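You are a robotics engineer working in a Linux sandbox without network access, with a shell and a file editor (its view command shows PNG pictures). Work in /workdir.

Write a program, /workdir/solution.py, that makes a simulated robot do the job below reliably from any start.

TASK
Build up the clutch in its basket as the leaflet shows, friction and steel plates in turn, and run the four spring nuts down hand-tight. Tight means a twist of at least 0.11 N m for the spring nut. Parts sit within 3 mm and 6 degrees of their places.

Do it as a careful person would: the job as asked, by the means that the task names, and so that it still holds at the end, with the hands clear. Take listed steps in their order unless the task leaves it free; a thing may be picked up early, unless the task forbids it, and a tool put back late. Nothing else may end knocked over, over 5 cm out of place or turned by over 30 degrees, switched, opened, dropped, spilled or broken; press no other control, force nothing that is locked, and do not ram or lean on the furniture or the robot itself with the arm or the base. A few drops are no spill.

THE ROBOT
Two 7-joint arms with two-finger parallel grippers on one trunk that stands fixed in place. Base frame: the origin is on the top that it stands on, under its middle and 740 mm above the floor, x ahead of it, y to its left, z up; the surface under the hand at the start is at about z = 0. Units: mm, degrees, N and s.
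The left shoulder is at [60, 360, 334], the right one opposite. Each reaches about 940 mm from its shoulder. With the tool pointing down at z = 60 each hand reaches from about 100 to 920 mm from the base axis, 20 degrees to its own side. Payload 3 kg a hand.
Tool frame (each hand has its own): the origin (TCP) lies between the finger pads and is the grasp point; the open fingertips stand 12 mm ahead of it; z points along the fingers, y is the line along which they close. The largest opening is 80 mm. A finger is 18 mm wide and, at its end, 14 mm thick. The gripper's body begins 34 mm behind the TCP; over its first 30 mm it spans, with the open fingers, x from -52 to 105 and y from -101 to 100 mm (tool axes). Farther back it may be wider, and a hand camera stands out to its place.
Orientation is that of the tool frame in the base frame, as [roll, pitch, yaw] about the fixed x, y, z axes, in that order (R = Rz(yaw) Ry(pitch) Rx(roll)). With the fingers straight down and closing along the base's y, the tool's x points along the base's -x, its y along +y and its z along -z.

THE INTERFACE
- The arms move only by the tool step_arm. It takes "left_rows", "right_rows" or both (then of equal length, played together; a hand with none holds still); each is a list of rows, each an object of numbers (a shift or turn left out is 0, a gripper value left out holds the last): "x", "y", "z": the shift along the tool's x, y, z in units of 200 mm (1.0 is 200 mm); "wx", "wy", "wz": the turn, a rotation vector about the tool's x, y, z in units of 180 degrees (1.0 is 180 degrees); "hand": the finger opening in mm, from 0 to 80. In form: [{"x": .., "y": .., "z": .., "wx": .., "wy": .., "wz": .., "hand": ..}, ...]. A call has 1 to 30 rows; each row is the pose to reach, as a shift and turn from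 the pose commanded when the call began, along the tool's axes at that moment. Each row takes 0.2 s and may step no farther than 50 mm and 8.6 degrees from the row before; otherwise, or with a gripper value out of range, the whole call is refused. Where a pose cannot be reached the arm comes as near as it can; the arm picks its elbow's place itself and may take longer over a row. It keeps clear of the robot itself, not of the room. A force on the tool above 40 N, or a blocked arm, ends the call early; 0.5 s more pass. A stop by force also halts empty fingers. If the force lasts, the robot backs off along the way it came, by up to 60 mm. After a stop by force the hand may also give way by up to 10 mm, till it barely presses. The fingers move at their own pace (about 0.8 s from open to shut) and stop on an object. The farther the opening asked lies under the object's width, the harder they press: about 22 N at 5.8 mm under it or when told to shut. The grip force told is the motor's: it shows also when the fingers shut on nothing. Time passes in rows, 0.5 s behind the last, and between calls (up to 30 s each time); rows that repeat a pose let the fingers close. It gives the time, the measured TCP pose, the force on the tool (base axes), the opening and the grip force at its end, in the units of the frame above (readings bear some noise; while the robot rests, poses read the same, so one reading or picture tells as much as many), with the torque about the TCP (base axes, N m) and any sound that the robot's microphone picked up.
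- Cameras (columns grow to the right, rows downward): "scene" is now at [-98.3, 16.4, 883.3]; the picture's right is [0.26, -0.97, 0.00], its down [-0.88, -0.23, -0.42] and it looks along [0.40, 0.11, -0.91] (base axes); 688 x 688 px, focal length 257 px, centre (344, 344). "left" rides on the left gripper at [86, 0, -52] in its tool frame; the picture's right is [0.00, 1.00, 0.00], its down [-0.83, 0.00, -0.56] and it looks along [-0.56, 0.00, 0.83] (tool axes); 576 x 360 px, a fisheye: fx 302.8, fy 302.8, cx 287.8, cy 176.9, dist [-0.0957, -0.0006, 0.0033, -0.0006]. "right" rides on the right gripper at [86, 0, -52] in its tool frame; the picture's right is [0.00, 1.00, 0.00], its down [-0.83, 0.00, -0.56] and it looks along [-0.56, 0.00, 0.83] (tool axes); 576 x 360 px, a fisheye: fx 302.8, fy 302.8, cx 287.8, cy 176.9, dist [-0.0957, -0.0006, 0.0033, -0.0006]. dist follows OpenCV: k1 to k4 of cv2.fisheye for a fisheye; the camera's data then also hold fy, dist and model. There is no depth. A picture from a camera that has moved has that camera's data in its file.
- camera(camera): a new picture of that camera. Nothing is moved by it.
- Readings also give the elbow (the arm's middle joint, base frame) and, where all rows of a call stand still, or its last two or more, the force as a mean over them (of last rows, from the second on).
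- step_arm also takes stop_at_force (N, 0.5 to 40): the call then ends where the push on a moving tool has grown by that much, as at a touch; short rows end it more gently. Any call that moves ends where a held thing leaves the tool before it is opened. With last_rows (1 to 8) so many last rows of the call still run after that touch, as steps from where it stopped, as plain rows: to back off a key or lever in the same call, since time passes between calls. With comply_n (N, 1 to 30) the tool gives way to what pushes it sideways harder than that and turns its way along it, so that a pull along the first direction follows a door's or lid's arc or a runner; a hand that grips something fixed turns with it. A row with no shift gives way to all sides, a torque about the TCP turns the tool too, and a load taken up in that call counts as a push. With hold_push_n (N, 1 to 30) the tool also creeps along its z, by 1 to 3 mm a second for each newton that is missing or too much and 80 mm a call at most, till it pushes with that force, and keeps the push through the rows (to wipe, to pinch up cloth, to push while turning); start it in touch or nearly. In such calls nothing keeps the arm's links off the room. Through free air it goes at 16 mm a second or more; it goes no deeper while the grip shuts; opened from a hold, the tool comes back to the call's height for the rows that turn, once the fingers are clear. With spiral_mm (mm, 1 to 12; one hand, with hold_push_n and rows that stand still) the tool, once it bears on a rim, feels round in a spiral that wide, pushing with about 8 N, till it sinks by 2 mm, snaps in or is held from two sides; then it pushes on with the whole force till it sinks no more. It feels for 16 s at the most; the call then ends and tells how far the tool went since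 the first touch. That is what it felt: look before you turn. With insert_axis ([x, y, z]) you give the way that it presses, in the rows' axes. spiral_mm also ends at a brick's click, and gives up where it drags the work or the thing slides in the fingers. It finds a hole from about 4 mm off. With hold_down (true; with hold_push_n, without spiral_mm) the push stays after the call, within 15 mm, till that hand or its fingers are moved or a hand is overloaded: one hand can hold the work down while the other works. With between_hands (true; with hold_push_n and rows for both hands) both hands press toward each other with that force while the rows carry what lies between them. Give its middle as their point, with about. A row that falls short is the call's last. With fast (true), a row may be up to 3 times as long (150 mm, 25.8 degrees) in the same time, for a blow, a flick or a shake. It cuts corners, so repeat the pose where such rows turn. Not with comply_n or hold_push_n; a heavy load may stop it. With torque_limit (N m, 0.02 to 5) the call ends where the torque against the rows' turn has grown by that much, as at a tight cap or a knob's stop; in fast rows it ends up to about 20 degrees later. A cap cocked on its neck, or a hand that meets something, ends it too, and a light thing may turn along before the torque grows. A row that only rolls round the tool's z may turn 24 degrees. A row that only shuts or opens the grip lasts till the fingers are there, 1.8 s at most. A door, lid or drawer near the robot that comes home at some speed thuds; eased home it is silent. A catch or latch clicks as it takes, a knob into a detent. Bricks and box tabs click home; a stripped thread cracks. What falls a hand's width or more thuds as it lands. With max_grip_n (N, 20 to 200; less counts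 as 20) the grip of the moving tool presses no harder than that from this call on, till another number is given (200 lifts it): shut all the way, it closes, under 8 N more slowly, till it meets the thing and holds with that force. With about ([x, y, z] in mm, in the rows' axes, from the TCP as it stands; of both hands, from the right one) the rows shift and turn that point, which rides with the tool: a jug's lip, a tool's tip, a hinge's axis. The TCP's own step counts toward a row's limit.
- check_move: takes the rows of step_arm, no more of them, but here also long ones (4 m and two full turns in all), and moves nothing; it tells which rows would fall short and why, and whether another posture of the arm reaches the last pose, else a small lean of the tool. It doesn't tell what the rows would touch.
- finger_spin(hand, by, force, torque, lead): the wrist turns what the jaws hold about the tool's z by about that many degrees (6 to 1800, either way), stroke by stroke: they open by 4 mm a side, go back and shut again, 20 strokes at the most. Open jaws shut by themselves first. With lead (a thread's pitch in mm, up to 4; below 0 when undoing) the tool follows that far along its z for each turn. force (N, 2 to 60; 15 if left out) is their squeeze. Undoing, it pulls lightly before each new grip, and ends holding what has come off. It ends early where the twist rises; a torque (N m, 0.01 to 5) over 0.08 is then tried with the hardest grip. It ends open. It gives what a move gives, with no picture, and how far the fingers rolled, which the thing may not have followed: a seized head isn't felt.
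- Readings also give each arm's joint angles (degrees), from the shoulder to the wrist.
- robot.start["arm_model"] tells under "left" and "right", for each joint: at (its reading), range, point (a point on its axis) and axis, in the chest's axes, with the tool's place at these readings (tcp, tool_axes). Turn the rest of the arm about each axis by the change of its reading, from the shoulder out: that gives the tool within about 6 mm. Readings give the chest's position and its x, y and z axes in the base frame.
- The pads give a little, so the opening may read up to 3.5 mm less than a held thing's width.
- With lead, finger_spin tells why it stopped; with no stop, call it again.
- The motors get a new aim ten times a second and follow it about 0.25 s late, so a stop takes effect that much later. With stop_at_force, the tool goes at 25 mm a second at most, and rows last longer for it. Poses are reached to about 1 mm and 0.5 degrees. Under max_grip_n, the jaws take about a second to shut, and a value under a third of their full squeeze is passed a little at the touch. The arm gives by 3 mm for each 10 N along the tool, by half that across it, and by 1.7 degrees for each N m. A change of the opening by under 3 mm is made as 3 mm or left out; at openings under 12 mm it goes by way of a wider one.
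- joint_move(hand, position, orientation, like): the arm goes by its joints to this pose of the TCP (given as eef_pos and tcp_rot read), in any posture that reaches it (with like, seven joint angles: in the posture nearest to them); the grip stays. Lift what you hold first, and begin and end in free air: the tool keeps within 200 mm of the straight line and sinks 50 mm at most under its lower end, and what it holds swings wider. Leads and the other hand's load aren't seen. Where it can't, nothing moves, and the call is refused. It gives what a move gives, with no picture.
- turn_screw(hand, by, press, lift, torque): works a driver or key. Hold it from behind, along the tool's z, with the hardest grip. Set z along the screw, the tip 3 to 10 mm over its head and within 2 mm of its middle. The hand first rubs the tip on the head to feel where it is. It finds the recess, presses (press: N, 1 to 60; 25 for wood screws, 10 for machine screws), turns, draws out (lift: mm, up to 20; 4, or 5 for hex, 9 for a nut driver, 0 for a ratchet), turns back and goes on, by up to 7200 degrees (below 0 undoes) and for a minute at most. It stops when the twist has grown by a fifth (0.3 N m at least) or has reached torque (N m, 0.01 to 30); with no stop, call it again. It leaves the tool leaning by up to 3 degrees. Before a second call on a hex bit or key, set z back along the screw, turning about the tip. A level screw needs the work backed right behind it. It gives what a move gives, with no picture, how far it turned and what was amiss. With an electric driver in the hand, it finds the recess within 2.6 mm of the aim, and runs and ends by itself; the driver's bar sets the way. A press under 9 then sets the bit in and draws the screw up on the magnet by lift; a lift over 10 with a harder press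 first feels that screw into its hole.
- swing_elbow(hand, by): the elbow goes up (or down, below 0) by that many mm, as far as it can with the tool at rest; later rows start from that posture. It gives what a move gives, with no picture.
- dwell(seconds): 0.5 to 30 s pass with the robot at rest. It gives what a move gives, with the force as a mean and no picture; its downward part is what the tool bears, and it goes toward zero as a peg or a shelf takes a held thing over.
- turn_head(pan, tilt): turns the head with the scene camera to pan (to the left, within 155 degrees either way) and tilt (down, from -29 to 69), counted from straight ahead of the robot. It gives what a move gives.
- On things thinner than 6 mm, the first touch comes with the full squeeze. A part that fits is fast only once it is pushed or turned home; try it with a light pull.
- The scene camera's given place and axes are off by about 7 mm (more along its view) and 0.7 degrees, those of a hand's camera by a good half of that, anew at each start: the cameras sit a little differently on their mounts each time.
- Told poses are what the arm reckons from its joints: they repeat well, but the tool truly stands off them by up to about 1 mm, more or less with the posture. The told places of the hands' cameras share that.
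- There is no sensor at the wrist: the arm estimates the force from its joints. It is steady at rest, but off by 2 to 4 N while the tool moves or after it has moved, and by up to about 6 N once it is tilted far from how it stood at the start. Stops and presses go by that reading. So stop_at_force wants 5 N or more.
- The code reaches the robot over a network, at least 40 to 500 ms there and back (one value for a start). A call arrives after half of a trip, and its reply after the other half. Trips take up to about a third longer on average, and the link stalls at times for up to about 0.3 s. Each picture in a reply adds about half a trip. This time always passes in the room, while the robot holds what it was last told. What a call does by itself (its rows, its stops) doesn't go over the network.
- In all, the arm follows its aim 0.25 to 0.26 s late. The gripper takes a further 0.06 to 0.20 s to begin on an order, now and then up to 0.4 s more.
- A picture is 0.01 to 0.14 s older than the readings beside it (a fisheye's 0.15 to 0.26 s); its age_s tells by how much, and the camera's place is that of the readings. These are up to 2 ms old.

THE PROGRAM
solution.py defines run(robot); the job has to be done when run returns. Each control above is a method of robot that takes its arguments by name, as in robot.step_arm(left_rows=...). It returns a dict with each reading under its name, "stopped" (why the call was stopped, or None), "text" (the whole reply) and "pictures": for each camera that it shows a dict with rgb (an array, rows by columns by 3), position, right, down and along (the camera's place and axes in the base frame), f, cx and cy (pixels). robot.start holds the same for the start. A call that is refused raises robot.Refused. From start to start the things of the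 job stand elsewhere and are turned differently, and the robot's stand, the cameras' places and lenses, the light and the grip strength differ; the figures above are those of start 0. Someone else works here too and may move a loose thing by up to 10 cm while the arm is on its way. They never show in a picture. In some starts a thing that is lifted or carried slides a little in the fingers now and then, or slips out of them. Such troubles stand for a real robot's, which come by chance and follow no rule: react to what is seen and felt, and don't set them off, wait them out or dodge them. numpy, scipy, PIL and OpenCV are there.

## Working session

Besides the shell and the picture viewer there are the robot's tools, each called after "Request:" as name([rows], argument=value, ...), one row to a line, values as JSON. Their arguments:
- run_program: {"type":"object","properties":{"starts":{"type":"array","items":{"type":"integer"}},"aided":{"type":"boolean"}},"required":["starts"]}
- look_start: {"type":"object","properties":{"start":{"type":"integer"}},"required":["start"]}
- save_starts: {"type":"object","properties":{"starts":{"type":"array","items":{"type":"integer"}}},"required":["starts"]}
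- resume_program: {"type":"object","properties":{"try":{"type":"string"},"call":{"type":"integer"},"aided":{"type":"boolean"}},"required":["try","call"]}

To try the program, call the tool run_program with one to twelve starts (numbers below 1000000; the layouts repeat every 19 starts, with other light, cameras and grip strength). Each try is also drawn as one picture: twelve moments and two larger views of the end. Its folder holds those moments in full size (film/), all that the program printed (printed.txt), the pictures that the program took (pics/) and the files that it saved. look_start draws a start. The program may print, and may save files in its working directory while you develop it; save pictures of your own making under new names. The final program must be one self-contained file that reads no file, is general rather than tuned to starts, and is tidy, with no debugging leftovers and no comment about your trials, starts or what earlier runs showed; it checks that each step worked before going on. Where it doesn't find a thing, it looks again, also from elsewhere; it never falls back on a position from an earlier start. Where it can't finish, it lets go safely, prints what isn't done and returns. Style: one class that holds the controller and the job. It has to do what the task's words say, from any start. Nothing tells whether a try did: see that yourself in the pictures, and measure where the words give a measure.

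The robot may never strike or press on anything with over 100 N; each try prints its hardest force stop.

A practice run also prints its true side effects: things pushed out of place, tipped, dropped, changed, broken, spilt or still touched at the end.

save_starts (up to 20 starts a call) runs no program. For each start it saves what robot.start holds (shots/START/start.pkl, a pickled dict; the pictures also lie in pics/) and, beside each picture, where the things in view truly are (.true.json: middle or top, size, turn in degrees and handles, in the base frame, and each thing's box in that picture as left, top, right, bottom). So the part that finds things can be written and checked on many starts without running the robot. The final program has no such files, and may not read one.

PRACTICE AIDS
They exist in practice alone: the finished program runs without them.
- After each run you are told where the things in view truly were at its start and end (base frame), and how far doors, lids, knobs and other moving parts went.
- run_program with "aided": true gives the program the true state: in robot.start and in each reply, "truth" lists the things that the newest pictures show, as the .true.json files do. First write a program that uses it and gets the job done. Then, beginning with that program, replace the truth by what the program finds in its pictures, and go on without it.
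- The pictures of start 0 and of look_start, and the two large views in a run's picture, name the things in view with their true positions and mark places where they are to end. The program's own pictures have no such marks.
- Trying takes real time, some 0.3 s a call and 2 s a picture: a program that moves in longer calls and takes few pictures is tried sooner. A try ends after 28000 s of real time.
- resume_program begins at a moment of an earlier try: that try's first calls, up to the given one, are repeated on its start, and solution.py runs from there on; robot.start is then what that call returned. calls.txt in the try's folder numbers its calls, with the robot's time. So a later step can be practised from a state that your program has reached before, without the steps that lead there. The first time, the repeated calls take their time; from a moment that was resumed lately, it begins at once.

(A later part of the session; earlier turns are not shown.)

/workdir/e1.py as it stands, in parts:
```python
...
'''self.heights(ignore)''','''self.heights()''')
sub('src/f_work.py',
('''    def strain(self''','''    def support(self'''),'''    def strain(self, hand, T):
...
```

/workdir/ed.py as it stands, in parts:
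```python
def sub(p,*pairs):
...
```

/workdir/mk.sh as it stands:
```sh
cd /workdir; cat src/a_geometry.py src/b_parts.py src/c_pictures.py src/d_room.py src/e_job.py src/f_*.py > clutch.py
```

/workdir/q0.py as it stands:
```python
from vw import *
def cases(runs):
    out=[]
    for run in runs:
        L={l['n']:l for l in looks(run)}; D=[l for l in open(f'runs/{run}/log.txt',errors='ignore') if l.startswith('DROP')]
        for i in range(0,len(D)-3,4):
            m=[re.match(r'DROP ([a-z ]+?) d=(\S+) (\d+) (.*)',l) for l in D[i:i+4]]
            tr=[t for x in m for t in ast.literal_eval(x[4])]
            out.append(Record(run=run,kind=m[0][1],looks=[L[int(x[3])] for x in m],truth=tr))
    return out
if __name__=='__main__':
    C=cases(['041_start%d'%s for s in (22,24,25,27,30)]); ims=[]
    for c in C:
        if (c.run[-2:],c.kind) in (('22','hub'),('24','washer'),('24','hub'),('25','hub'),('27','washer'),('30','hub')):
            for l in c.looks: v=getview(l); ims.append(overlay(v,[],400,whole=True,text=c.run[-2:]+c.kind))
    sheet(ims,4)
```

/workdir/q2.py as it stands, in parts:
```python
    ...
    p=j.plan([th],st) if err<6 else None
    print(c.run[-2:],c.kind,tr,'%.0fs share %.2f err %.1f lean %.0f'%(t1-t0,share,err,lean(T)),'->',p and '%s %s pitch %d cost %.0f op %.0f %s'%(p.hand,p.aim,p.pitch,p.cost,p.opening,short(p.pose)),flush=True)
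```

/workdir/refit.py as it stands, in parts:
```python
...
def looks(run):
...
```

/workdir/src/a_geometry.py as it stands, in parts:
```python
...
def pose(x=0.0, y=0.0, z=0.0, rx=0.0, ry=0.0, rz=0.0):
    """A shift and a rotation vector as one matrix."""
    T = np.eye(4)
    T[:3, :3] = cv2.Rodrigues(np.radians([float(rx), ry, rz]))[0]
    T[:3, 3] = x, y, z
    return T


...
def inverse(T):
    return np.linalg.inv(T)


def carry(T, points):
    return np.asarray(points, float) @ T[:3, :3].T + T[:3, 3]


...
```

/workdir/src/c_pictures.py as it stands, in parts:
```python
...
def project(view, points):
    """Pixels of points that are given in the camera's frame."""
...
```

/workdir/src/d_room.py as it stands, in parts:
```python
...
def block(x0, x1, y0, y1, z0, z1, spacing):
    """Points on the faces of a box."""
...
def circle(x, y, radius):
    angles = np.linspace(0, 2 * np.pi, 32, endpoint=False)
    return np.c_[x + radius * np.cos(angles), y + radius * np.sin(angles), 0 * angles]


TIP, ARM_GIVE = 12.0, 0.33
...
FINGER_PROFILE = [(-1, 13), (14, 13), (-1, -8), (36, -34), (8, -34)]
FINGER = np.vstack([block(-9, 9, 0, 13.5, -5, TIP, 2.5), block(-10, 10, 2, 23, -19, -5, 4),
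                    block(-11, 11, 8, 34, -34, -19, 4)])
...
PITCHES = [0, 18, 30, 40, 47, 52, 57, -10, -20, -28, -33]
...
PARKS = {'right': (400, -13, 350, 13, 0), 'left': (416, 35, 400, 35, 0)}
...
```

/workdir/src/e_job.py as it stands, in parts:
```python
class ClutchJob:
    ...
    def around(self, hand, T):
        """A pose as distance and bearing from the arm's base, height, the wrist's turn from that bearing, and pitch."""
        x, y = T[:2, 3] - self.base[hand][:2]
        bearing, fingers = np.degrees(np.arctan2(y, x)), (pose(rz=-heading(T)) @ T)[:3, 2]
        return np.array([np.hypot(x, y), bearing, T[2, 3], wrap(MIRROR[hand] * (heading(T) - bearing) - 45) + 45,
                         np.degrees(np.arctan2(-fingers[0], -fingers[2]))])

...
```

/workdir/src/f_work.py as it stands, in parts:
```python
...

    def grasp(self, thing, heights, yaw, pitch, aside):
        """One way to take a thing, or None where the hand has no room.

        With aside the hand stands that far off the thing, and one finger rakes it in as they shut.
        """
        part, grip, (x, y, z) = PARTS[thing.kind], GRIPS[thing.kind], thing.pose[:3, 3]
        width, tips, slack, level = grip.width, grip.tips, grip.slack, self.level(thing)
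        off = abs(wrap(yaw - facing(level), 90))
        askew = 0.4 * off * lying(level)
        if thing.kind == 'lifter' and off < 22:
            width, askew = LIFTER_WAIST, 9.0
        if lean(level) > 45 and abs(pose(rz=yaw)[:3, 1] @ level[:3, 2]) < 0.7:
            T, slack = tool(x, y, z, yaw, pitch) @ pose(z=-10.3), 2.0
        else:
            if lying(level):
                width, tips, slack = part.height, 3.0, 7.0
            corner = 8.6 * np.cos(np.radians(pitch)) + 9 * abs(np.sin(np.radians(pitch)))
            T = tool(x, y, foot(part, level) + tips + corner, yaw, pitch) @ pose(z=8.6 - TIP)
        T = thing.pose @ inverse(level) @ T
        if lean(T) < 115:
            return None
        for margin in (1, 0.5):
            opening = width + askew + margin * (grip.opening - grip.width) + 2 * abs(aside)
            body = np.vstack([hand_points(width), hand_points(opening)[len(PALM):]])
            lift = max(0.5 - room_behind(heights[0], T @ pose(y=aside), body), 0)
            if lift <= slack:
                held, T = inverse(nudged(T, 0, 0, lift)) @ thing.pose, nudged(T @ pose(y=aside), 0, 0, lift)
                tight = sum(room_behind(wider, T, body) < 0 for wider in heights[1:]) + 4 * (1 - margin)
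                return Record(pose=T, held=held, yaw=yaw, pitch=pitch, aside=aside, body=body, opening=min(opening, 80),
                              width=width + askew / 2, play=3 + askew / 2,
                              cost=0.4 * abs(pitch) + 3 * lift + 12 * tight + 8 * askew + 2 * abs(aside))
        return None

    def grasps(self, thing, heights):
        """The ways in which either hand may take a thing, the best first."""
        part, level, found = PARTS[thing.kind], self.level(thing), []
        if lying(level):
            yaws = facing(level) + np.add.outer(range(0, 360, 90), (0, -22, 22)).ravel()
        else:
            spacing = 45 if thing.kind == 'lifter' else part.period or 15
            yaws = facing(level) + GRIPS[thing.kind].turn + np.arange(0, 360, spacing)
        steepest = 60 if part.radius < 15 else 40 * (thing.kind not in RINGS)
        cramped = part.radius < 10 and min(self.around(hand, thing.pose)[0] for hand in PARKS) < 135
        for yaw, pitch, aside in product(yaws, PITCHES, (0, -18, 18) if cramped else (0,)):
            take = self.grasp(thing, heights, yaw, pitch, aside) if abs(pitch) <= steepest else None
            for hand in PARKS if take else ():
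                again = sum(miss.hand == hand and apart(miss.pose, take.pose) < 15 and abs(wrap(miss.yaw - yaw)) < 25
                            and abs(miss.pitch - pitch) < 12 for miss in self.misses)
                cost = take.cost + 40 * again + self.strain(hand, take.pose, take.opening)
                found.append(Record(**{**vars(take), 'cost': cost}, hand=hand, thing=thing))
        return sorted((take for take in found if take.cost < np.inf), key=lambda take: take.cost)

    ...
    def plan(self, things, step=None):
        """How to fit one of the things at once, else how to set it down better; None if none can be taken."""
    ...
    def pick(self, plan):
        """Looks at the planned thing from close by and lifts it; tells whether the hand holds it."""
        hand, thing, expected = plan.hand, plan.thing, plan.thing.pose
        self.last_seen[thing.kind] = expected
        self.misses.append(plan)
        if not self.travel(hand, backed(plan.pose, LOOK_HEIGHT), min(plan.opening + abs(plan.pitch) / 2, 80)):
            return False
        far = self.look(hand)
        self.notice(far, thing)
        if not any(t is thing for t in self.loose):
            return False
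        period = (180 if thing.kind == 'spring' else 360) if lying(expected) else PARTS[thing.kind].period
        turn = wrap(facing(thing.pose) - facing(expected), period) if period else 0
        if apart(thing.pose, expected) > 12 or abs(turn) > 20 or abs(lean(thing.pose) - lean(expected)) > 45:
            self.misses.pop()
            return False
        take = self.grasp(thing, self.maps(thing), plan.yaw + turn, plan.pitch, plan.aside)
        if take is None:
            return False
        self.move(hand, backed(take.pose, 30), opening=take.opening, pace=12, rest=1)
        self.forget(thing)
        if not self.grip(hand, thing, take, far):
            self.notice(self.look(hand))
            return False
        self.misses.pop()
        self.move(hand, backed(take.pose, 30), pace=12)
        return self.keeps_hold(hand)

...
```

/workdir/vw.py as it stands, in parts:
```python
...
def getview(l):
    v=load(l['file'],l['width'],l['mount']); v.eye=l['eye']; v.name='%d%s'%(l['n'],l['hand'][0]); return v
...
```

```bash
cd /workdir; python3 - <<'P'
from ed import sub
sub('src/f_work.py',"        T = thing.pose @ inverse(level) @ T\n","        T, slack = thing.pose @ inverse(level) @ T, slack + 2.5 * thing.stray\n")
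P
sh mk.sh; sed -i "s/'%.0fs share %.2f err %.1f lean %.0f'%(t1-t0,share,err,lean(T))/'%.0fs share %.2f err %s lean %.0f'%(t1-t0,share,(T[:3,3]-tr[0]).round(1),lean(T))/" q2.py; R=$(cd runs; ls -d 041_start*); python3 q2.py washer $R
cat > q3.py <<'P'
from q0 import *
c=cases(['041_start27'])[0]; l=c.looks[1]; v=getview(l); H=l['tool']
im=cv2.resize(v.rgb[::-1,::-1,::-1][:130,60:290],None,fx=6,fy=6,interpolation=cv2.INTER_CUBIC)
for side in (1,-1):
  for x in (-9,9):
    for y,z in [(0,12),(13.5,12),(13.5,-5),(23,-5),(23,-19),(34,-19),(34,-34)]:
        q=project(v,carry(v.eye@H,[x,side*(l['width']/2+y),z])); q=(np.array([575,359])-q-[60,0]+0.5)*6
        cv2.circle(im,tuple(np.int32(q)),4,(0,255,0) if x>0 else (255,0,255),-1); cv2.putText(im,'%d,%d'%(y,z),tuple(np.int32(q)+5),0,0.4,(0,255,255),1)
cv2.imwrite('v/a.png',im)
P
python3 q3.py
```

```text
20 washer ([317.0, 18.0, 15.0], 88.0, 166) 0s share 0.61 err [ 0.9 -0.1 -0.4] lean 14 -> right stand pitch 40 cost 52 op 52 <316.9 16.6 29.4 yaw -27.3 tilt 29.4>
21 washer ([332.0, 37.0, 14.0], -87.0, 12) 0s share 0.58 err [-1.6 -1.   0.3] lean 14 -> right stand pitch -20 cost 13 op 52 <331.0 37.6 25.6 yaw 101.8 tilt 8.2>
22 washer ([329.0, 41.0, 11.0], -90.0, 0) 0s share 0.48 err [ 0.3 -1.4 -0.1] lean 1 -> left fit pitch 0 cost 42 op 52 <329.5 39.5 22.3 yaw -74.5 tilt 1.2>
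23 washer ([329.0, 38.0, 14.0], -90.0, 11) 0s share 0.52 err [-2.1 -0.2  0. ] lean 12 -> left stand pitch 30 cost 26 op 52 <327.2 38.6 26.0 yaw -88.0 tilt 18.0>
24 washer ([290.0, 120.0, 56.0], -98.0, 38) 0s share 0.39 err [-1.5  0.9 -0.4] lean 40 -> right stand pitch 30 cost 36 op 52 <292.5 116.0 65.9 yaw 117.2 tilt 11.6>
25 washer ([282.0, 130.0, 45.0], -91.0, 0) 0s share 0.72 err [ 0.5 -0.7 -1.9] lean 0 -> right fit pitch 0 cost 9 op 52 <282.5 129.2 54.9 yaw 91.0 tilt 0.2>
26 washer ([252.0, 99.0, 45.0], -93.0, 0) 0s share 0.58 err [ 0.8  0.7 -1.5] lean 2 -> None
27 washer ([301.0, 100.0, 45.0], 139.0, 180) 0s share 0.58 err [-0.6 -0.3 -1.4] lean 2 -> None
28 washer ([281.0, 133.0, 56.0], 114.0, 38) 0s share 0.46 err [ 0.8  0.1 -0.7] lean 40 -> right stand pitch -20 cost 20 op 52 <279.8 139.1 64.7 yaw 116.9 tilt 20.2>
29 washer ([317.0, 123.0, 45.0], 79.0, 180) 0s share 0.68 err [-1.4  1.2 -2. ] lean 1 -> None
30 washer ([363.0, 13.0, 15.0], -176.0, 13) 0s share 0.21 err [-92.6 243.3  11.1] lean 60 -> None
31 washer ([305.0, -2.0, 11.0], 81.0, 180) 0s share 0.15 err [-42.8  20.   14.9] lean 69 -> None
```

View /workdir/v/a.png

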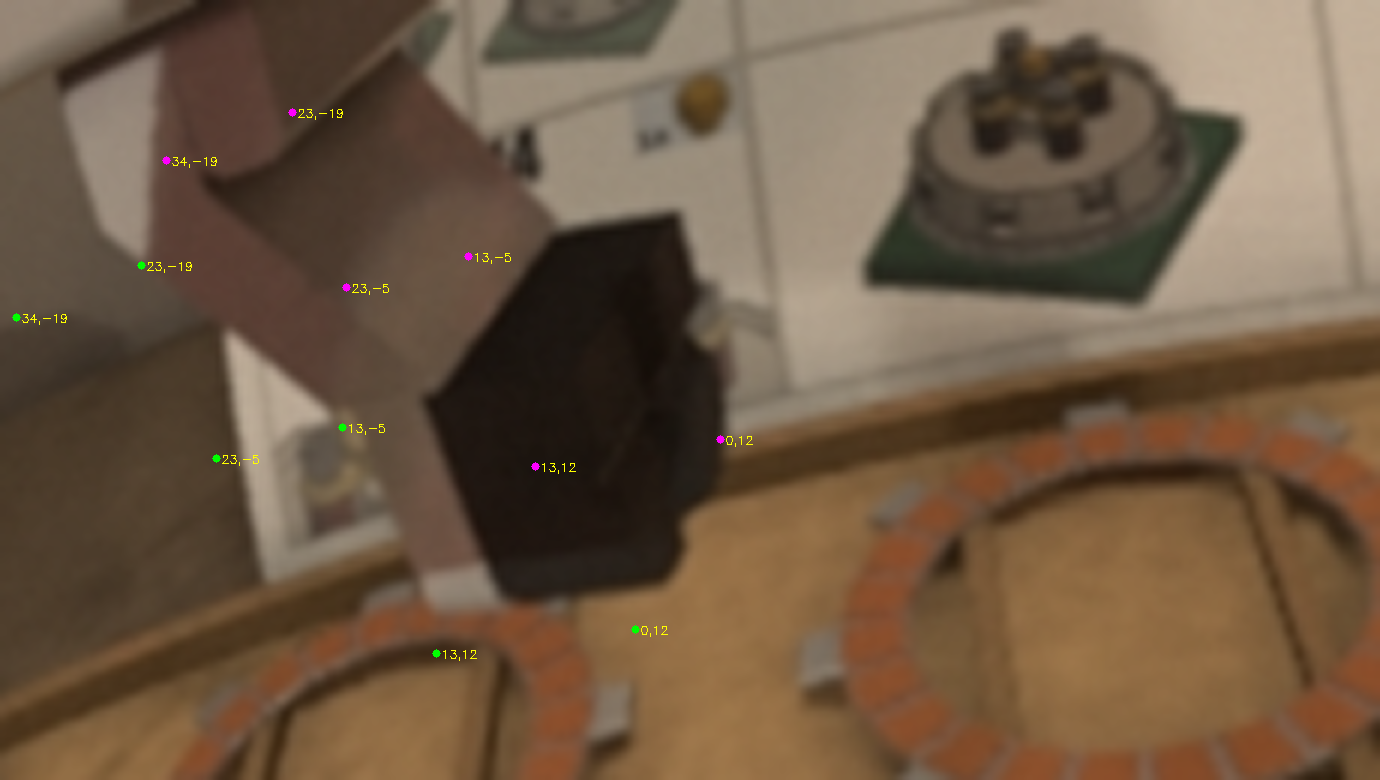

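```bash
cd /workdir; python3 - <<'P'
from ed import sub
sub('src/d_room.py',
("FINGER = np.vstack(","PALM = "),
"""FINGER = np.vstack([block(-9, 9, 0, 13.5, -5, TIP, 2.5), block(-11, 11, 8, 30, -34, -20, 4),
                    *[block(-9, 9, 2, 14.5 + 0.7 * back, -5 - back, -5 - back, 3) for back in range(0, 15, 2)]])
""")
sub('src/f_work.py',
"def grasp(self, thing, heights, yaw, pitch, aside):","def grasp(self, thing, heights, yaw, pitch, forth, aside):",
"""        With aside the hand stands that far off the thing, and one finger rakes it in as they shut.
""","""        forth, aside: how far the hand stands off the thing's middle, across the pads and along the way they shut.
""",
"        T, slack = thing.pose @ inverse(level) @ T, slack","        T, slack = thing.pose @ inverse(level) @ T @ pose(x=forth), slack",
"""                return Record(pose=T, held=held, yaw=yaw, pitch=pitch, aside=aside, body=body, opening=min(opening, 80),
                              width=width + askew / 2, play=3 + askew / 2,
                              cost=0.4 * abs(pitch) + 3 * lift + 12 * tight + 8 * askew + 2 * abs(aside))
""","""                return Record(pose=T, held=held, yaw=yaw, pitch=pitch, offset=(forth, aside), body=body,
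                              opening=min(opening, 80), width=width + askew / 2, play=3 + askew / 2,
                              cost=0.4 * abs(pitch) + 3 * lift + 12 * tight + 8 * askew + 5 * abs(forth) + 2 * abs(aside))
""",
("        cramped = part.radius < 10","            for hand in PARKS if take"),
"""        styles = [(pitch, 0, 0) for pitch in PITCHES if abs(pitch) <= steepest]
        if part.slim and min(self.around(hand, level)[0] for hand in PARKS) < 135:
            # Close to an arm's foot, one finger may have to rake the thing in.
            styles += [(pitch, 0, aside) for pitch in PITCHES[4:7] for aside in (-18, 18)]
        if thing.stray and part.radius < 20:
            styles += [(0, forth, 0) for forth in (-7.5, -5, 5, 7.5)]
        for yaw, (pitch, *offset) in product(yaws, styles):
            take = self.grasp(thing, heights, yaw, pitch, *offset)
""",
"plan.pitch, plan.aside)","plan.pitch, *plan.offset)")
P
sh mk.sh; sed -i "s/p.pitch,p.cost,p.opening,short(p.pose))/p.pitch,p.cost,p.opening,short(p.pose)+str(p.offset))/" q2.py;R=$(cd runs; ls -d 041_start*); python3 q2.py washer $R | cut -c1-200
```

```text
20 washer ([317.0, 18.0, 15.0], 88.0, 166) 0s share 0.61 err [ 0.9 -0.1 -0.4] lean 14 -> right fit pitch 0 cost 107 op 45 <321.1 12.6 29.0 yaw 137.8 tilt 13.8>(7.5, 0)
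21 washer ([332.0, 37.0, 14.0], -87.0, 12) 0s share 0.58 err [-1.6 -1.   0.3] lean 14 -> right stand pitch -20 cost 13 op 52 <331.0 37.6 25.6 yaw 101.8 tilt 8.2>(0, 0)
22 washer ([329.0, 41.0, 11.0], -90.0, 0) 0s share 0.48 err [ 0.3 -1.4 -0.1] lean 1 -> left fit pitch 0 cost 42 op 52 <329.5 39.5 22.3 yaw -74.5 tilt 1.2>(0, 0)
23 washer ([329.0, 38.0, 14.0], -90.0, 11) 0s share 0.52 err [-2.1 -0.2  0. ] lean 12 -> left stand pitch 30 cost 26 op 52 <327.2 38.6 26.0 yaw -88.0 tilt 18.0>(0, 0)
24 washer ([290.0, 120.0, 56.0], -98.0, 38) 0s share 0.39 err [-1.5  0.9 -0.4] lean 40 -> right fit pitch 0 cost 64 op 52 <290.5 119.9 65.9 yaw 117.2 tilt 39.5>(-5, 0)
25 washer ([282.0, 130.0, 45.0], -91.0, 0) 0s share 0.72 err [ 0.5 -0.7 -1.9] lean 0 -> right fit pitch 0 cost 9 op 52 <282.5 129.2 54.9 yaw 91.0 tilt 0.2>(0, 0)
26 washer ([252.0, 99.0, 45.0], -93.0, 0) 0s share 0.58 err [ 0.8  0.7 -1.5] lean 2 -> None
27 washer ([301.0, 100.0, 45.0], 139.0, 180) 0s share 0.58 err [-0.6 -0.3 -1.4] lean 2 -> right fit pitch 0 cost 96 op 45 <296.3 106.1 55.9 yaw 120.7 tilt 1.7>(-7.5, 0)
28 washer ([281.0, 133.0, 56.0], 114.0, 38) 0s share 0.46 err [ 0.8  0.1 -0.7] lean 40 -> right fit pitch 0 cost 36 op 52 <279.8 138.5 66.2 yaw 105.3 tilt 39.7>(0, 0)
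29 washer ([317.0, 123.0, 45.0], 79.0, 180) 0s share 0.68 err [-1.4  1.2 -2. ] lean 1 -> None
30 washer ([363.0, 13.0, 15.0], -176.0, 13) 0s share 0.21 err [-92.6 243.3  11.1] lean 60 -> None
31 washer ([305.0, -2.0, 11.0], 81.0, 180) 0s share 0.15 err [-42.8  20.   14.9] lean 69 -> None
```

```bash
cd /workdir; ls; wc -l src/*.py clutch.py; cat solution.py; cat mk.sh mkdev.sh
```

```text
__pycache__
all_truth.txt
ba.py
cam.py
clutch.py
core.py
dev.py
dev2.py
devrun.py
dv.py
dw.py
e1.py
ed.py
kin.py
lg.sh
meas.py
mk.sh
mk0.sh
mkdev.sh
mon.txt
mont.py
mounts.pkl
o1.txt
o2.txt
parts0.py
pics
probe1.py
probe2.py
probe3.py
probe4.py
probe5.py
probe6.py
probe7.py
probe8.py
q0.py
q1.py
q2.py
q3.py
refit.pkl
refit.py
runs
s1.py
shots
small.pkl
solution.py
src
src_025
src_027
src_038
src_041
src_044
start0
t1.py
t10.py
t2.py
t3.py
t4.py
t5.py
t6.py
t7.py
t8.py
t9.py
u1.py
u2.py
u3.py
u4.py
u5.py
u6.py
u7.py
u8.py
v
vis.py
vw.py
w1.py
w2.py
w3.py
w4.py
w5.py
w6.py
w7.py
x0.npy
x1.py
x2.py
x3.py
x4.py
x5.py
x6.py
xl.npy
xr.npy
y1.py
y2.py
y3.py
y4.py
y5.py
y6.py
y7.py
z1.py
z2.py
z3.py
z4.py
z5.py
z6.py
z7.py
z8.py
z9.py
    91 src/a_geometry.py
   153 src/b_parts.py
   205 src/c_pictures.py
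   138 src/d_room.py
   352 src/e_job.py
   572 src/f_work.py
  1511 clutch.py
  3022 total
import sys; sys.path.insert(0,'/workdir')
import devrun, probe8
def run(robot): devrun.run(robot,hook=probe8.hook)
cd /workdir; cat src/a_geometry.py src/b_parts.py src/c_pictures.py src/d_room.py src/e_job.py src/f_*.py > clutch.py
cd /workdir; sh mk.sh
python3 - <<'P'
a=open('clutch.py').read()
b=open('devrun.py').read().replace("sys.path.insert(0,'/workdir')\n","").replace("import clutch\nfrom clutch import *\n","")
open('solution.py','w').write(a+'\n\n'+b)
P
```

```bash
cd /workdir; cat src/a_geometry.py src/b_parts.py
```

```text
"""Builds up a motorcycle clutch in its basket with two arms and their hand cameras (units: mm, degrees, N)."""
from contextlib import suppress
from functools import partial
from itertools import product
from types import SimpleNamespace as Record

import cv2
import numpy as np
from scipy.ndimage import gaussian_filter1d, maximum_filter
from scipy.spatial.transform import Rotation


# ---------------------------------------------------------------- poses (4 x 4 matrices)

def pose(x=0.0, y=0.0, z=0.0, rx=0.0, ry=0.0, rz=0.0):
    """A shift and a rotation vector as one matrix."""
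    T = np.eye(4)
    T[:3, :3] = cv2.Rodrigues(np.radians([float(rx), ry, rz]))[0]
    T[:3, 3] = x, y, z
    return T


def numbers(T):
    """The six numbers that pose() makes T of."""
    return np.r_[T[:3, 3], Rotation.from_matrix(T[:3, :3]).as_rotvec(degrees=True)]


def inverse(T):
    return np.linalg.inv(T)


def carry(T, points):
    return np.asarray(points, float) @ T[:3, :3].T + T[:3, 3]


def nudged(T, *change, **named):
    """T shifted, and turned about its own origin, along the axes of the frame that it is given in."""
    moved = pose(*change, **named)
    moved[:3, :3] = moved[:3, :3] @ T[:3, :3]
    moved[:3, 3] += T[:3, 3]
    return moved


def heading(T):
    """The turn about the vertical, read from the y axis, which stays level when T is pitched."""
    return np.degrees(np.arctan2(-T[0, 1], T[1, 1]))


def lean(T):
    return np.degrees(np.arccos(np.clip(T[2, 2], -1, 1)))


def lying(T):
    return 45 < lean(T) < 135


def facing(T):
    """The turn about the vertical of a resting part: that of its axis if it lies."""
    return np.degrees(np.arctan2(T[1, 2], T[0, 2])) if lying(T) else heading(T)


def apart(A, B):
    return np.hypot(*(A[:2, 3] - B[:2, 3]))


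def wrap(angle, period=360.0):
    return (angle + period / 2) % period - period / 2


def line(poses, pace):
    """Steps of at most pace mm and 8 degrees from pose to pose."""
    path = []
    for first, last in zip(poses, poses[1:]):
        change = numbers(inverse(first) @ last)
        count = int(max(np.linalg.norm(change[:3]) / pace, np.linalg.norm(change[3:]) / 8)) + 1
        path += [first @ pose(*change * (i + 1) / count) for i in range(count)]
    return path


def tool(x, y, z, yaw=0.0, pitch=0.0):
    """A hand that points down; with pitch its fingers swing toward its camera's side."""
    return pose(x, y, z, rz=yaw) @ pose(ry=pitch + 180)


def backed(T, rise):
    """A hand drawn back from its work till it is rise higher; a pitched one goes half way between back and up."""
    up = [0, 0, 1] - T[2, 1] * T[:3, 1]
    way = up / np.linalg.norm(up) - T[:3, 2]
    return nudged(T, *way * rise / way[2])


# ---------------------------------------------------------------- the parts

def shape(radius, *layers, **facts):
    """Stacks layers (z0, z1, outline test[, edges seen: t top, b bottom, s sides]) to a solid with its edges.

    The layers' heights count from the part's foot, its frame lies half way up.
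    """
    cell, spacing, height = 0.1 + 0.05 * (radius > 45), 0.6 + radius / 50, max(layer[1] for layer in layers)
    half = int(radius / cell) + 12
    x, y = np.meshgrid(*[np.arange(-half, half + 1, dtype=np.float32) * cell] * 2)
    r, angle = np.hypot(x, y), np.arctan2(y, x)
    eighth, quarter = wrap(angle, np.pi / 4), wrap(angle - np.pi / 4, np.pi / 2)
    g = Record(r=r, square=np.maximum(abs(x), abs(y)), along8=r * np.cos(eighth), across8=abs(r * np.sin(eighth)),
               along4=r * np.cos(quarter), across4=abs(r * np.sin(quarter)))
    g.post = np.hypot(g.along4 - POST_CIRCLE, g.across4)
    part = Record(radius=radius, height=height, slim=height > 1.5 * radius, cell=cell, half=half, slabs=[], walls=[],
                  **facts)
    points, tangents, faces, stride = [], [], [], int(0.7 / cell)
    for z0, z1, test, *seen in layers:
        z0, z1, seen, solid = z0 - height / 2, z1 - height / 2, seen[0] if seen else 'tbs', np.uint8(test(g))
        if z1 > z0:
            part.slabs.append((z0, z1, cv2.erode(solid, np.ones((3, 3))) > 0))
            inside = (np.argwhere(solid.T[::stride, ::stride]) * stride - half) * cell
            faces += [np.c_[inside, np.full(len(inside), z)] for z in (z0, z1)]
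        for chain in cv2.findContours(solid, cv2.RETR_LIST, cv2.CHAIN_APPROX_NONE)[0]:
            rim = gaussian_filter1d((chain[:, 0] - half) * cell, 2, axis=0, mode='wrap')
            ahead, behind = np.roll(rim, -5, 0) - rim, rim - np.roll(rim, 5, 0)
            way = (ahead + behind) / np.linalg.norm(ahead + behind, axis=1, keepdims=True)
            bend = abs(wrap(np.arctan2(*ahead.T) - np.arctan2(*behind.T), 2 * np.pi))
            length = np.cumsum(np.linalg.norm(rim - np.roll(rim, 1, 0), axis=1))
            picks = np.searchsorted(length, np.arange(0, length[-1], spacing))
            picks = picks[bend[picks] < 0.4]
            for z in [z0] * ('b' in seen) + [z1] * ('t' in seen):
                points.append(np.c_[rim[picks], np.full(len(picks), z)])
                tangents.append(np.c_[way[picks], np.zeros(len(picks))])
            if 's' in seen and z1 - z0 > 2.5:
                corner = (bend > 0.7) & (bend >= np.roll(bend, 1)) & (bend > np.roll(bend, -1))
                smooth = gaussian_filter1d(way, 6, axis=0, mode='wrap')
                part.walls.append((rim, smooth, corner, bend < 0.4, np.arange(z0 + 1, z1 - 0.5, spacing)))
    part.points, part.tangents, part.faces = np.vstack(points), np.vstack(tangents), np.vstack(faces)
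    return part


POST_CIRCLE = 26.0
# period: the turn after which a part looks the same (0: round); tint: its log red/green, log blue/green and
# log brightness against its surroundings, between the radii of band; proof: how well tint and edges together
# must match before a blot in a picture counts as this part.
PARTS = {
    'basket': shape(
        76, (9, 25.5, lambda g: g.square < 70, 't'), (25.5, 42.4, lambda g: g.r < 63, 't'),
        (42.4, 67.5, lambda g: (g.r > 56.8) & (g.r < 63) & (g.across8 > 7.9)),
        (67.5, 70.8, lambda g: (g.r > 59.2) & (g.r < 62.1) & (g.across8 > 10.3), 't'),
        (42.4, 59, lambda g: g.square < 7.25, 'ts'), (59, 61, lambda g: g.square < 5.2, 't'),
        period=90, tint=(-0.47, 0.13, -0.4), band=(68, 88)),
    'hub': shape(
        55, (0, 3, lambda g: g.r < 55, 'tb'), (3, 15.2, lambda g: (g.r < 38.4) & (g.square > 7.3), 't'),
        (3, 13, lambda g: (g.r < 41.2) & (g.r > 37) & (g.across8 > 4.5)), (15.2, 41.8, lambda g: g.post < 5.6),
        (41.8, 56, lambda g: g.post < 3, 's'), (56, 58.5, lambda g: g.post < 2, 't'),
        period=90, tint=(-0.13, 0.23, 0), band=(0, 55), proof=0.85),
    'pressure plate': shape(
        55.5, (0, 3.8, lambda g: (g.r < 55.3) & (g.post > 6.3), 'tb'), (3.8, 15.8, lambda g: g.r < 13.2),
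        period=90, tint=(-0.18, 0.29, 0), band=(0, 55), proof=0.95),
    'friction plate': shape(
        64, (0, 2.3, lambda g: ((g.r < 55.45) | (g.along8 < 63.4) & (g.across8 < 6.3)) & (g.r > 43), 't'),
        (2.3, 3, lambda g: (g.r < 55) & (g.r > 43.5), ''),
        period=45, tint=(0.16, 0, -0.19), band=(43, 55), proof=0.7),
    'steel plate': shape(
        55.5, (0, 1, lambda g: (g.r < 55.5) & ((g.r > 42.1) | (g.along8 > 39) & (g.across8 < 3)), 't'),
        (1, 1.8, lambda g: (g.r < 55) & (g.r > 42.6), ''),
        period=45, tint=(-0.19, 0.33, 0), band=(42, 55), proof=1.05),
    'lifter': shape(
        36, (0, 4.4, lambda g: ((g.r < 16.4) | (g.along4 < 35) & (g.across4 < 9) & (g.along4 + g.across4 < 40))
             & (g.post > 3.5) & (g.r > 5.9), 'tb'),
        (4.4, 9.2, lambda g: (g.r < 16.4) & (g.r > 14.2), 't'),
        period=90, tint=(0, -0.39, 0), band=(0, 35), proof=0.65),
    'washer': shape(
        19, (0, 3, lambda g: (g.r < 19) & (g.r > 10.4), 'tb'),
        period=0, tint=(0.03, -0.46, 0), band=(10, 19), proof=0.75),
    'bearing': shape(
        13, (0, 8.8, lambda g: (g.r < 13) & (g.r > 5.4)), (8.8, 8.8, lambda g: (g.r < 11) & (g.r > 7.5), 't'),
        period=0, tint=(-0.25, 0.5, 0), band=(0, 13), proof=0.8),
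    'spring': shape(
        9, (0, 24, lambda g: (g.r < 8.95) & (g.r > 6.5)),
        period=0, tint=(0.73, 0.11, -0.9), band=(0, 10), proof=0.75),
    'pin': shape(
        8, (0, 7.6, lambda g: g.r < 4.2, 'bs'), (7.6, 16, lambda g: g.r < 7.9), (16, 18, lambda g: g.r < 6.5, 't'),
        period=0, tint=(0.07, -0.64, 0), band=(0, 8), proof=0.7),
    'nut': shape(
        8, (0, 2.4, lambda g: g.r < 6.5, 'b'), (2.4, 15, lambda g: (g.r < 7.9) & (g.r > 3.3)),
        period=0, tint=(-0.1, 0.16, -0.65), band=(0, 8), proof=0.7)}


def ways(kind):
    """The turns in which a part may rest on a level top: upright and, if it is slim, lying or upside down."""
    part = PARTS[kind]
    found = [pose(rz=yaw) for yaw in np.arange(0, max(part.period, 1), 280 / part.radius)]
    if part.slim:
        found += [pose(rz=yaw) @ pose(ry=90) for yaw in range(0, 180 if kind == 'spring' else 360, 20)]
        found += [pose(ry=180)] * (kind != 'spring')
    return found


def leans(part):
    """Turns that spread the part's axis evenly over all the leans in which it may be caught, and their spacing."""
    spacing, steepest = (15, 180) if part.slim else (7, 63)
    return [pose(0, 0, 0, *tilt * pose(rz=way)[:2, 0]) for tilt in range(0, steepest + 1, spacing)
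            for way in np.arange(0, 359, 360 / max(round(360 * np.sin(np.radians(tilt)) / spacing), 1))], spacing


def levelled(part, T):
    """The pose of a leaning part once it is set straight: upright or, if it is slim, in the nearest of its ways."""
    hinge = pose(rz=np.degrees(np.arctan2(T[1, 2], T[0, 2])))[:3, 1]
    return nudged(T, 0, 0, 0, *-hinge * wrap(lean(T), 90 if part.slim else 360))


def foot(part, T):
    """The height of the part's lowest point."""
    return T[2, 3] - abs(T[2, 2]) * part.height / 2 - np.hypot(*T[:2, 2]) * part.radius


def blocked(part, points, eye):
    """Which points the part hides from the eye (all in the part's own frame)."""
    ray = eye - points
    reach = np.linalg.norm(ray, axis=1)
    ray /= reach[:, None]
    nearest, span = -np.sum(points * ray, axis=1), part.radius + part.height / 2
    first, last = np.maximum(nearest - span, 0.4), np.minimum(nearest + span, reach)
    rise = np.where(abs(ray[:, 2]) < 1e-4, 1e-4, ray[:, 2])
    hidden = np.zeros(len(points), bool)
    for z0, z1, solid in part.slabs:
        a, b = (z0 + 0.1 - points[:, 2]) / rise, (z1 - 0.1 - points[:, 2]) / rise
        a, b = np.maximum(np.minimum(a, b), first), np.minimum(np.maximum(a, b), last)
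        ask = np.flatnonzero((b > a) & ~hidden)
        t = a[ask, None] + (b - a)[ask, None] * np.linspace(0, 1, 16)
        cells = np.rint((points[ask, None, :2] + t[..., None] * ray[ask, None, :2]) / part.cell).astype(int)
        cells = np.clip(cells + part.half, 0, 2 * part.half)
        hidden[ask] = solid[cells[..., 1], cells[..., 0]].any(axis=1)
    return hidden


def edges(part, eye):
    """Points and directions of the part's edges and outlines that the eye sees."""
    points, tangents = [part.points], [part.tangents]
    for rim, way, corner, even, heights in part.walls:
        side = np.sign(way[:, 0] * (eye[1] - rim[:, 1]) - way[:, 1] * (eye[0] - rim[:, 0]))
        feet = rim[corner | even & (side != np.roll(side, 1))]
        points.append(np.c_[np.repeat(feet, len(heights), 0), np.tile(heights, len(feet))])
        tangents.append(np.tile([0, 0, 1.0], (len(feet) * len(heights), 1)))
    points, tangents = np.vstack(points), np.vstack(tangents)
    seen = ~blocked(part, points, eye)
    return points[seen], tangents[seen]
```

```bash
cd /workdir; cat src/c_pictures.py
```

```text
# ---------------------------------------------------------------- pictures

def prepare(picture, camera, opening):
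    """A hand camera's picture with its colour slopes, in units of the grain, where the hand is not in the way."""
    view = Record(**picture, told=np.eye(4))
    u, _, vt = np.linalg.svd(np.array([view.right, view.down, view.along], float).T)
    view.told[:3, :3], view.told[:3, 3] = u @ vt, view.position
    height, width = view.rgb.shape[:2]
    column, row = np.meshgrid(np.arange(width) - view.cx, np.arange(height) - view.cy)
    view.valid = np.uint8((np.hypot(column, row) < 0.91 * view.f) & (row < 0.6 * view.f - 0.15 * abs(column)))
    view.valid[[0, 1, -2, -1]] = view.valid[:, [0, 1, -2, -1]] = 0
    for side in (-1, 1):
        corners = [(x, side * (opening / 2 + y), z) for x in (-10, 10) for y, z in FINGER_PROFILE]
        pixels = project(view, carry(inverse(camera), corners))
        cv2.fillConvexPoly(view.valid, cv2.convexHull(np.int32(pixels)), 0)
    view.smooth = cv2.GaussianBlur(view.rgb.astype(np.float32), (0, 0), 0.7)
    channels = view.smooth @ np.float32([[1, 1, 0.5], [1.5, -1, 0.5], [0.5, 0, -1]])
    dx, dy = (cv2.Scharr(channels, cv2.CV_32F, *order) for order in ((1, 0), (0, 1)))
    grain = np.maximum(np.percentile(np.hypot(dx, dy)[view.valid > 0], 40, axis=0), 16)
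    view.dx, view.dy = dx, dy = [np.float32(d / grain * view.valid[..., None]) for d in (dx, dy)]
    doubled = np.stack([np.sum(dx * dx - dy * dy, -1), np.sum(2 * dx * dy, -1)], -1)
    view.grain = cv2.GaussianBlur(doubled / (np.sum(dx * dx + dy * dy, -1, keepdims=True) + 30), (0, 0), 0.8)
    return view


def project(view, points):
    """Pixels of points that are given in the camera's frame."""
    x, y, z = np.moveaxis(points, -1, 0)
    r = np.maximum(np.hypot(x, y), 1e-6)
    angle = np.arctan2(r, z)
    bent = np.where(angle < 1.4, angle * np.polyval([*view.dist[::-1], 1], angle * angle), 9) / r
    return np.stack([x * bent * view.f + view.cx, y * bent * view.fy + view.cy], -1)


def sample(image, pixels, blend=cv2.INTER_LINEAR):
    """The image's values at any array of pixels."""
    flat = np.float32(pixels).reshape(-1, 2)
    padded = np.zeros((len(flat) // 256 + 1, 256, 2), np.float32)
    padded.reshape(-1, 2)[:len(flat)] = flat
    values = cv2.remap(image, padded, None, blend).reshape(-1, *image.shape[2:])
    return values[:len(flat)].reshape(*pixels.shape[:-1], *image.shape[2:])


def in_sight(view, points, others=()):
    """Which points (camera's frame) lie in the picture and not behind the other (part, pose) pairs."""
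    seen = sample(view.valid, project(view, points), cv2.INTER_NEAREST) > 0
    for other, placed in others:
        there = inverse(placed)
        seen[seen] = ~blocked(other, carry(there, points[seen]), there[:3, 3])
    return seen


def pixels_and_normals(view, placed, points, tangents):
    pixels = project(view, carry(placed, points))
    way = project(view, carry(placed, points + 0.1 * tangents)) - pixels
    return pixels, way[:, ::-1] * [1, -1] / np.maximum(np.linalg.norm(way, axis=1, keepdims=True), 1e-9)


def crossings(view, pixels, normals, reach):
    """The places and strengths of the picture's edges along each normal."""
    steps = np.arange(-reach - 1, reach + 1.1, 0.5)
    probes = pixels[:, None] + steps[:, None] * normals[:, None]
    dx, dy, (nx, ny) = sample(view.dx, probes), sample(view.dy, probes), np.float32(normals.T[..., None, None])
    across, along = np.sum((dx * nx + dy * ny) ** 2, -1), np.sum((dy * nx - dx * ny) ** 2, -1)
    level = gaussian_filter1d(np.sqrt(across), 1.0, axis=1)
    before, here, after = level[:, :-2], level[:, 1:-1], level[:, 2:]
    peak = (here > before) & (here >= after)
    places = steps[1:-1] + 0.25 * (after - before) / np.where(peak, 2 * here - before - after, np.inf)
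    strength = np.maximum(across - 2 * along, 0) / (across + along + 12)
    return places, peak * strength[:, 1:-1] * (0.5 + 0.5 * here / (here.max(1, keepdims=True) + 1e-6))


def fit(sights, spread, reach=3.0):
    """Finds the numbers x that lay edges best on pictures.

    sights: (view, part, x -> the part's pose in the camera's frame, solids in the way) for each sight;
    spread: how far each number may be expected from 0; reach: how many pixels the edges may be off at first.
    Gives x and, for each sight, the share of its edges that lie on the picture's.
    """
    x = np.zeros(len(spread))
    for blurs in ((reach, reach / 1.5, reach / 2.2), (max(reach / 3, 1.0), 0.8), (0.6, 0.6)):
        found = []
        for view, part, placed, others in sights:
            T = placed(x)
            points, tangents = edges(part, inverse(T)[:3, 3])
            seen = in_sight(view, carry(T, points), others)
            points = points[seen]
            pixels, normals = pixels_and_normals(view, T, points, tangents[seen])
            places, strength = crossings(view, pixels, normals, 2.5 * blurs[0])
            slope = np.zeros((len(points), len(x)))
            for i, step in enumerate(np.eye(len(x)) * 0.05):
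                moved = placed(x + step)
                if not np.array_equal(moved, T):
                    slope[:, i] = np.sum((project(view, carry(moved, points)) - pixels) * normals, 1) / 0.05
            found.append((slope, places + (slope @ x)[:, None], strength))
        for blur in np.repeat(blurs, 4):
            matrix, vector, shares = np.diag(1 / np.square(spread)), np.zeros(len(x)), []
            for slope, places, strength in found:
                weight = strength * np.exp(-0.5 * ((places - (slope @ x)[:, None]) / blur) ** 2)
                shares.append(np.minimum(weight.sum(1), 1).sum() / max(len(weight), 20))
                weight /= (weight.sum(1, keepdims=True) + 0.25) * blur ** 2 * 2
                matrix += slope.T @ (slope * weight.sum(1, keepdims=True))
                vector += slope.T @ np.sum(weight * places, 1)
            x = np.linalg.solve(matrix, vector)
    return x, np.array(shares)


def refine(view, part, placed, spread, reach=2.5, others=()):
    """The share of fitting edges and the pose (base frame) of one part that is near a given pose."""
    x, shares = fit([(view, part, lambda x: view.eye @ nudged(placed, *x), [(o, view.eye @ T) for o, T in others])],
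                    spread, reach)
    return shares[0], nudged(placed, *x)


def match(view, part, placed, reach, rise=(0,), stride=1.6):
    """Slides the part's edges over the picture, reach mm either way; gives the best score and its pose."""
    T = view.eye @ placed
    points, tangents = edges(part, inverse(T)[:3, 3])
    points, tangents = (a[::len(points) // 130 + 1] for a in (points, tangents))
    nx, ny = pixels_and_normals(view, T, points, tangents)[1].T
    steps = np.linspace(-reach, reach, 2 * int(reach * view.f / np.linalg.norm(T[:3, 3]) / stride) + 3)
    shifts = np.stack(np.meshgrid(steps, steps, rise), -1).reshape(-1, 3)
    points, grain, scores = np.float32(carry(T, points)), np.c_[nx * nx - ny * ny, 2 * nx * ny], []
    for some in np.array_split(np.float32(shifts @ view.eye[:3, :3].T), len(shifts) // 400 + 1):
        scores.extend(np.mean(np.sum(sample(view.grain, project(view, points + some[:, None])) * grain, -1), 1))
    return max(scores), nudged(placed, *shifts[np.argmax(scores)])


def agreement(views, part, placed, shifts, count):
    """How well some count of the part's edges lie on the blurred edges of the pictures, after each of the shifts."""
    scores = np.zeros(len(shifts))
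    for view in views:
        points, tangents = edges(part, inverse(view.eye @ nudged(placed, *np.median(shifts, 0)))[:3, 3])
        ends = [np.float32(carry(view.eye @ placed, points + step * tangents)[::len(points) // count + 1])
                for step in (0, 0.3)]
        for some in np.array_split(np.arange(len(shifts)), len(shifts) // 1000 + 1):
            here, there = (project(view, end + np.float32(shifts[some] @ view.eye[:3, :3].T)[:, None]) for end in ends)
            (dx, dy), (cos, sin) = np.moveaxis(there - here, -1, 0), np.moveaxis(sample(view.blurred, here), -1, 0)
            scores[some] += np.mean(((dy * dy - dx * dx) * cos - 2 * dx * dy * sin) / (dx * dx + dy * dy + 1e-9), 1)
    return scores


def seek(views, kind, poses, others):
    """The share of fitting edges and the pose of a part that several pictures show among other (part, pose) pairs.

    poses: the turns in which it may be, each with its places.
    """
    part, offers, starts, found = PARTS[kind], [], [], []
    for view in views:
        news = np.ones(view.valid.shape, np.float32)
        for other, T in others:
            points = carry(view.eye @ T, edges(other, inverse(view.eye @ T)[:3, 3])[0])
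            for pixel in project(view, points[in_sight(view, points, [(o, view.eye @ U) for o, U in others])]):
                cv2.circle(news, np.rint(pixel).astype(int), 2, 0.3, -1)
        view.blurred = cv2.GaussianBlur(view.grain * news[..., None], (0, 0), 1.5)
    for turn, places in poses:
        scores = agreement(views, part, turn, places, 50)
        offers += [(scores[i], nudged(turn, *places[i])) for i in np.argsort(-scores)[:40]]
    for _, T in sorted(offers, key=lambda offer: -offer[0]):
        if len(starts) < 24 and all(apart(T, other) > 5 or T[:3, 2] @ other[:3, 2] < 0.95 for other in starts):
            starts.append(T)
    for T in starts:
        T = max((T @ way for way in ways(kind) if lean(way) < 1),
                key=lambda T: agreement(views, part, T, np.zeros((1, 3)), 200)[0])
        for reach in (6, 3):
            x, shares = fit([(view, part, lambda x, eye=view.eye: eye @ nudged(T, *x),
                              [(other, view.eye @ U) for other, U in others]) for view in views], SEEK_SPREAD, reach)
            T = nudged(T, *x)
        found.append((np.sort(shares)[1], T))
    return max(found, key=lambda one: one[0])


def ground(view, level=15.0, cell=2.0):
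    """The picture as a map of a level plane: its points, where it is known, and its tints against the surroundings."""
    camera = inverse(view.eye)
    half = min(1.1 * camera[2, 3] + 130, 400)
    steps = np.arange(-half, half, cell)
    points = np.stack(np.meshgrid(camera[0, 3] + steps, camera[1, 3] + steps, [level]), -1)[:, :, 0]
    pixels = project(view, carry(view.eye, points))
    known = sample(view.valid, pixels, cv2.INTER_NEAREST) > 0
    known &= np.linalg.norm(points - camera[:3, 3], axis=-1) < 2.2 * (camera[2, 3] - level) + 20
    tints = np.log(sample(view.smooth, pixels) + 6) @ np.float32([[1, 0, 0], [-1, -1, 1], [0, 1, 0]])
    tints = np.where(known[..., None], tints - np.median(tints[known], 0), 0)
    coded = np.uint8(np.clip(tints * [100, 100, 50] + 128, 0, 255))
    near, far = ((cv2.medianBlur(coded, int(span / cell) | 1) - 128.0) / [100, 100, 50] for span in (60, 240))
    return Record(points=points, known=known, cell=cell, fine=tints - near, coarse=tints - far)


def seeds(plane, part, free):
    """The free places of a ground map whose tint suits the part, best first."""
    tint, weights = np.array(part.tint), np.array([1, 1, 0.08])
    contrast = plane.coarse if part.band[1] - part.band[0] > 30 or part.radius > 70 else plane.fine
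    amount = contrast @ (tint * weights) / (tint ** 2 @ weights)
    stray = np.sqrt((contrast - amount[..., None] * tint) ** 2 @ weights / (tint ** 2 @ weights))
    likeness = np.float32(np.clip(np.minimum(amount, 1.5) - 0.7 * stray, 0, 1) * (plane.known & free))
    inner, outer = part.band
    steps = np.arange(-(outer // plane.cell) - 6, outer // plane.cell + 7) * plane.cell
    r = np.hypot(*np.meshgrid(steps, steps))
    band, around = (r >= inner) & (r <= outer), (r > outer + 4) & (r < outer + 12) | (r < inner - 6)
    response = cv2.filter2D(likeness, -1, band / band.sum() - around / around.sum(), borderType=cv2.BORDER_CONSTANT)
    peaks = (response == maximum_filter(response, int(outer * 1.5 / plane.cell) | 1)) & (response > 0.12) & free
    order = np.argsort(-response[peaks])
    return plane.points[peaks][order], response[peaks][order]
```

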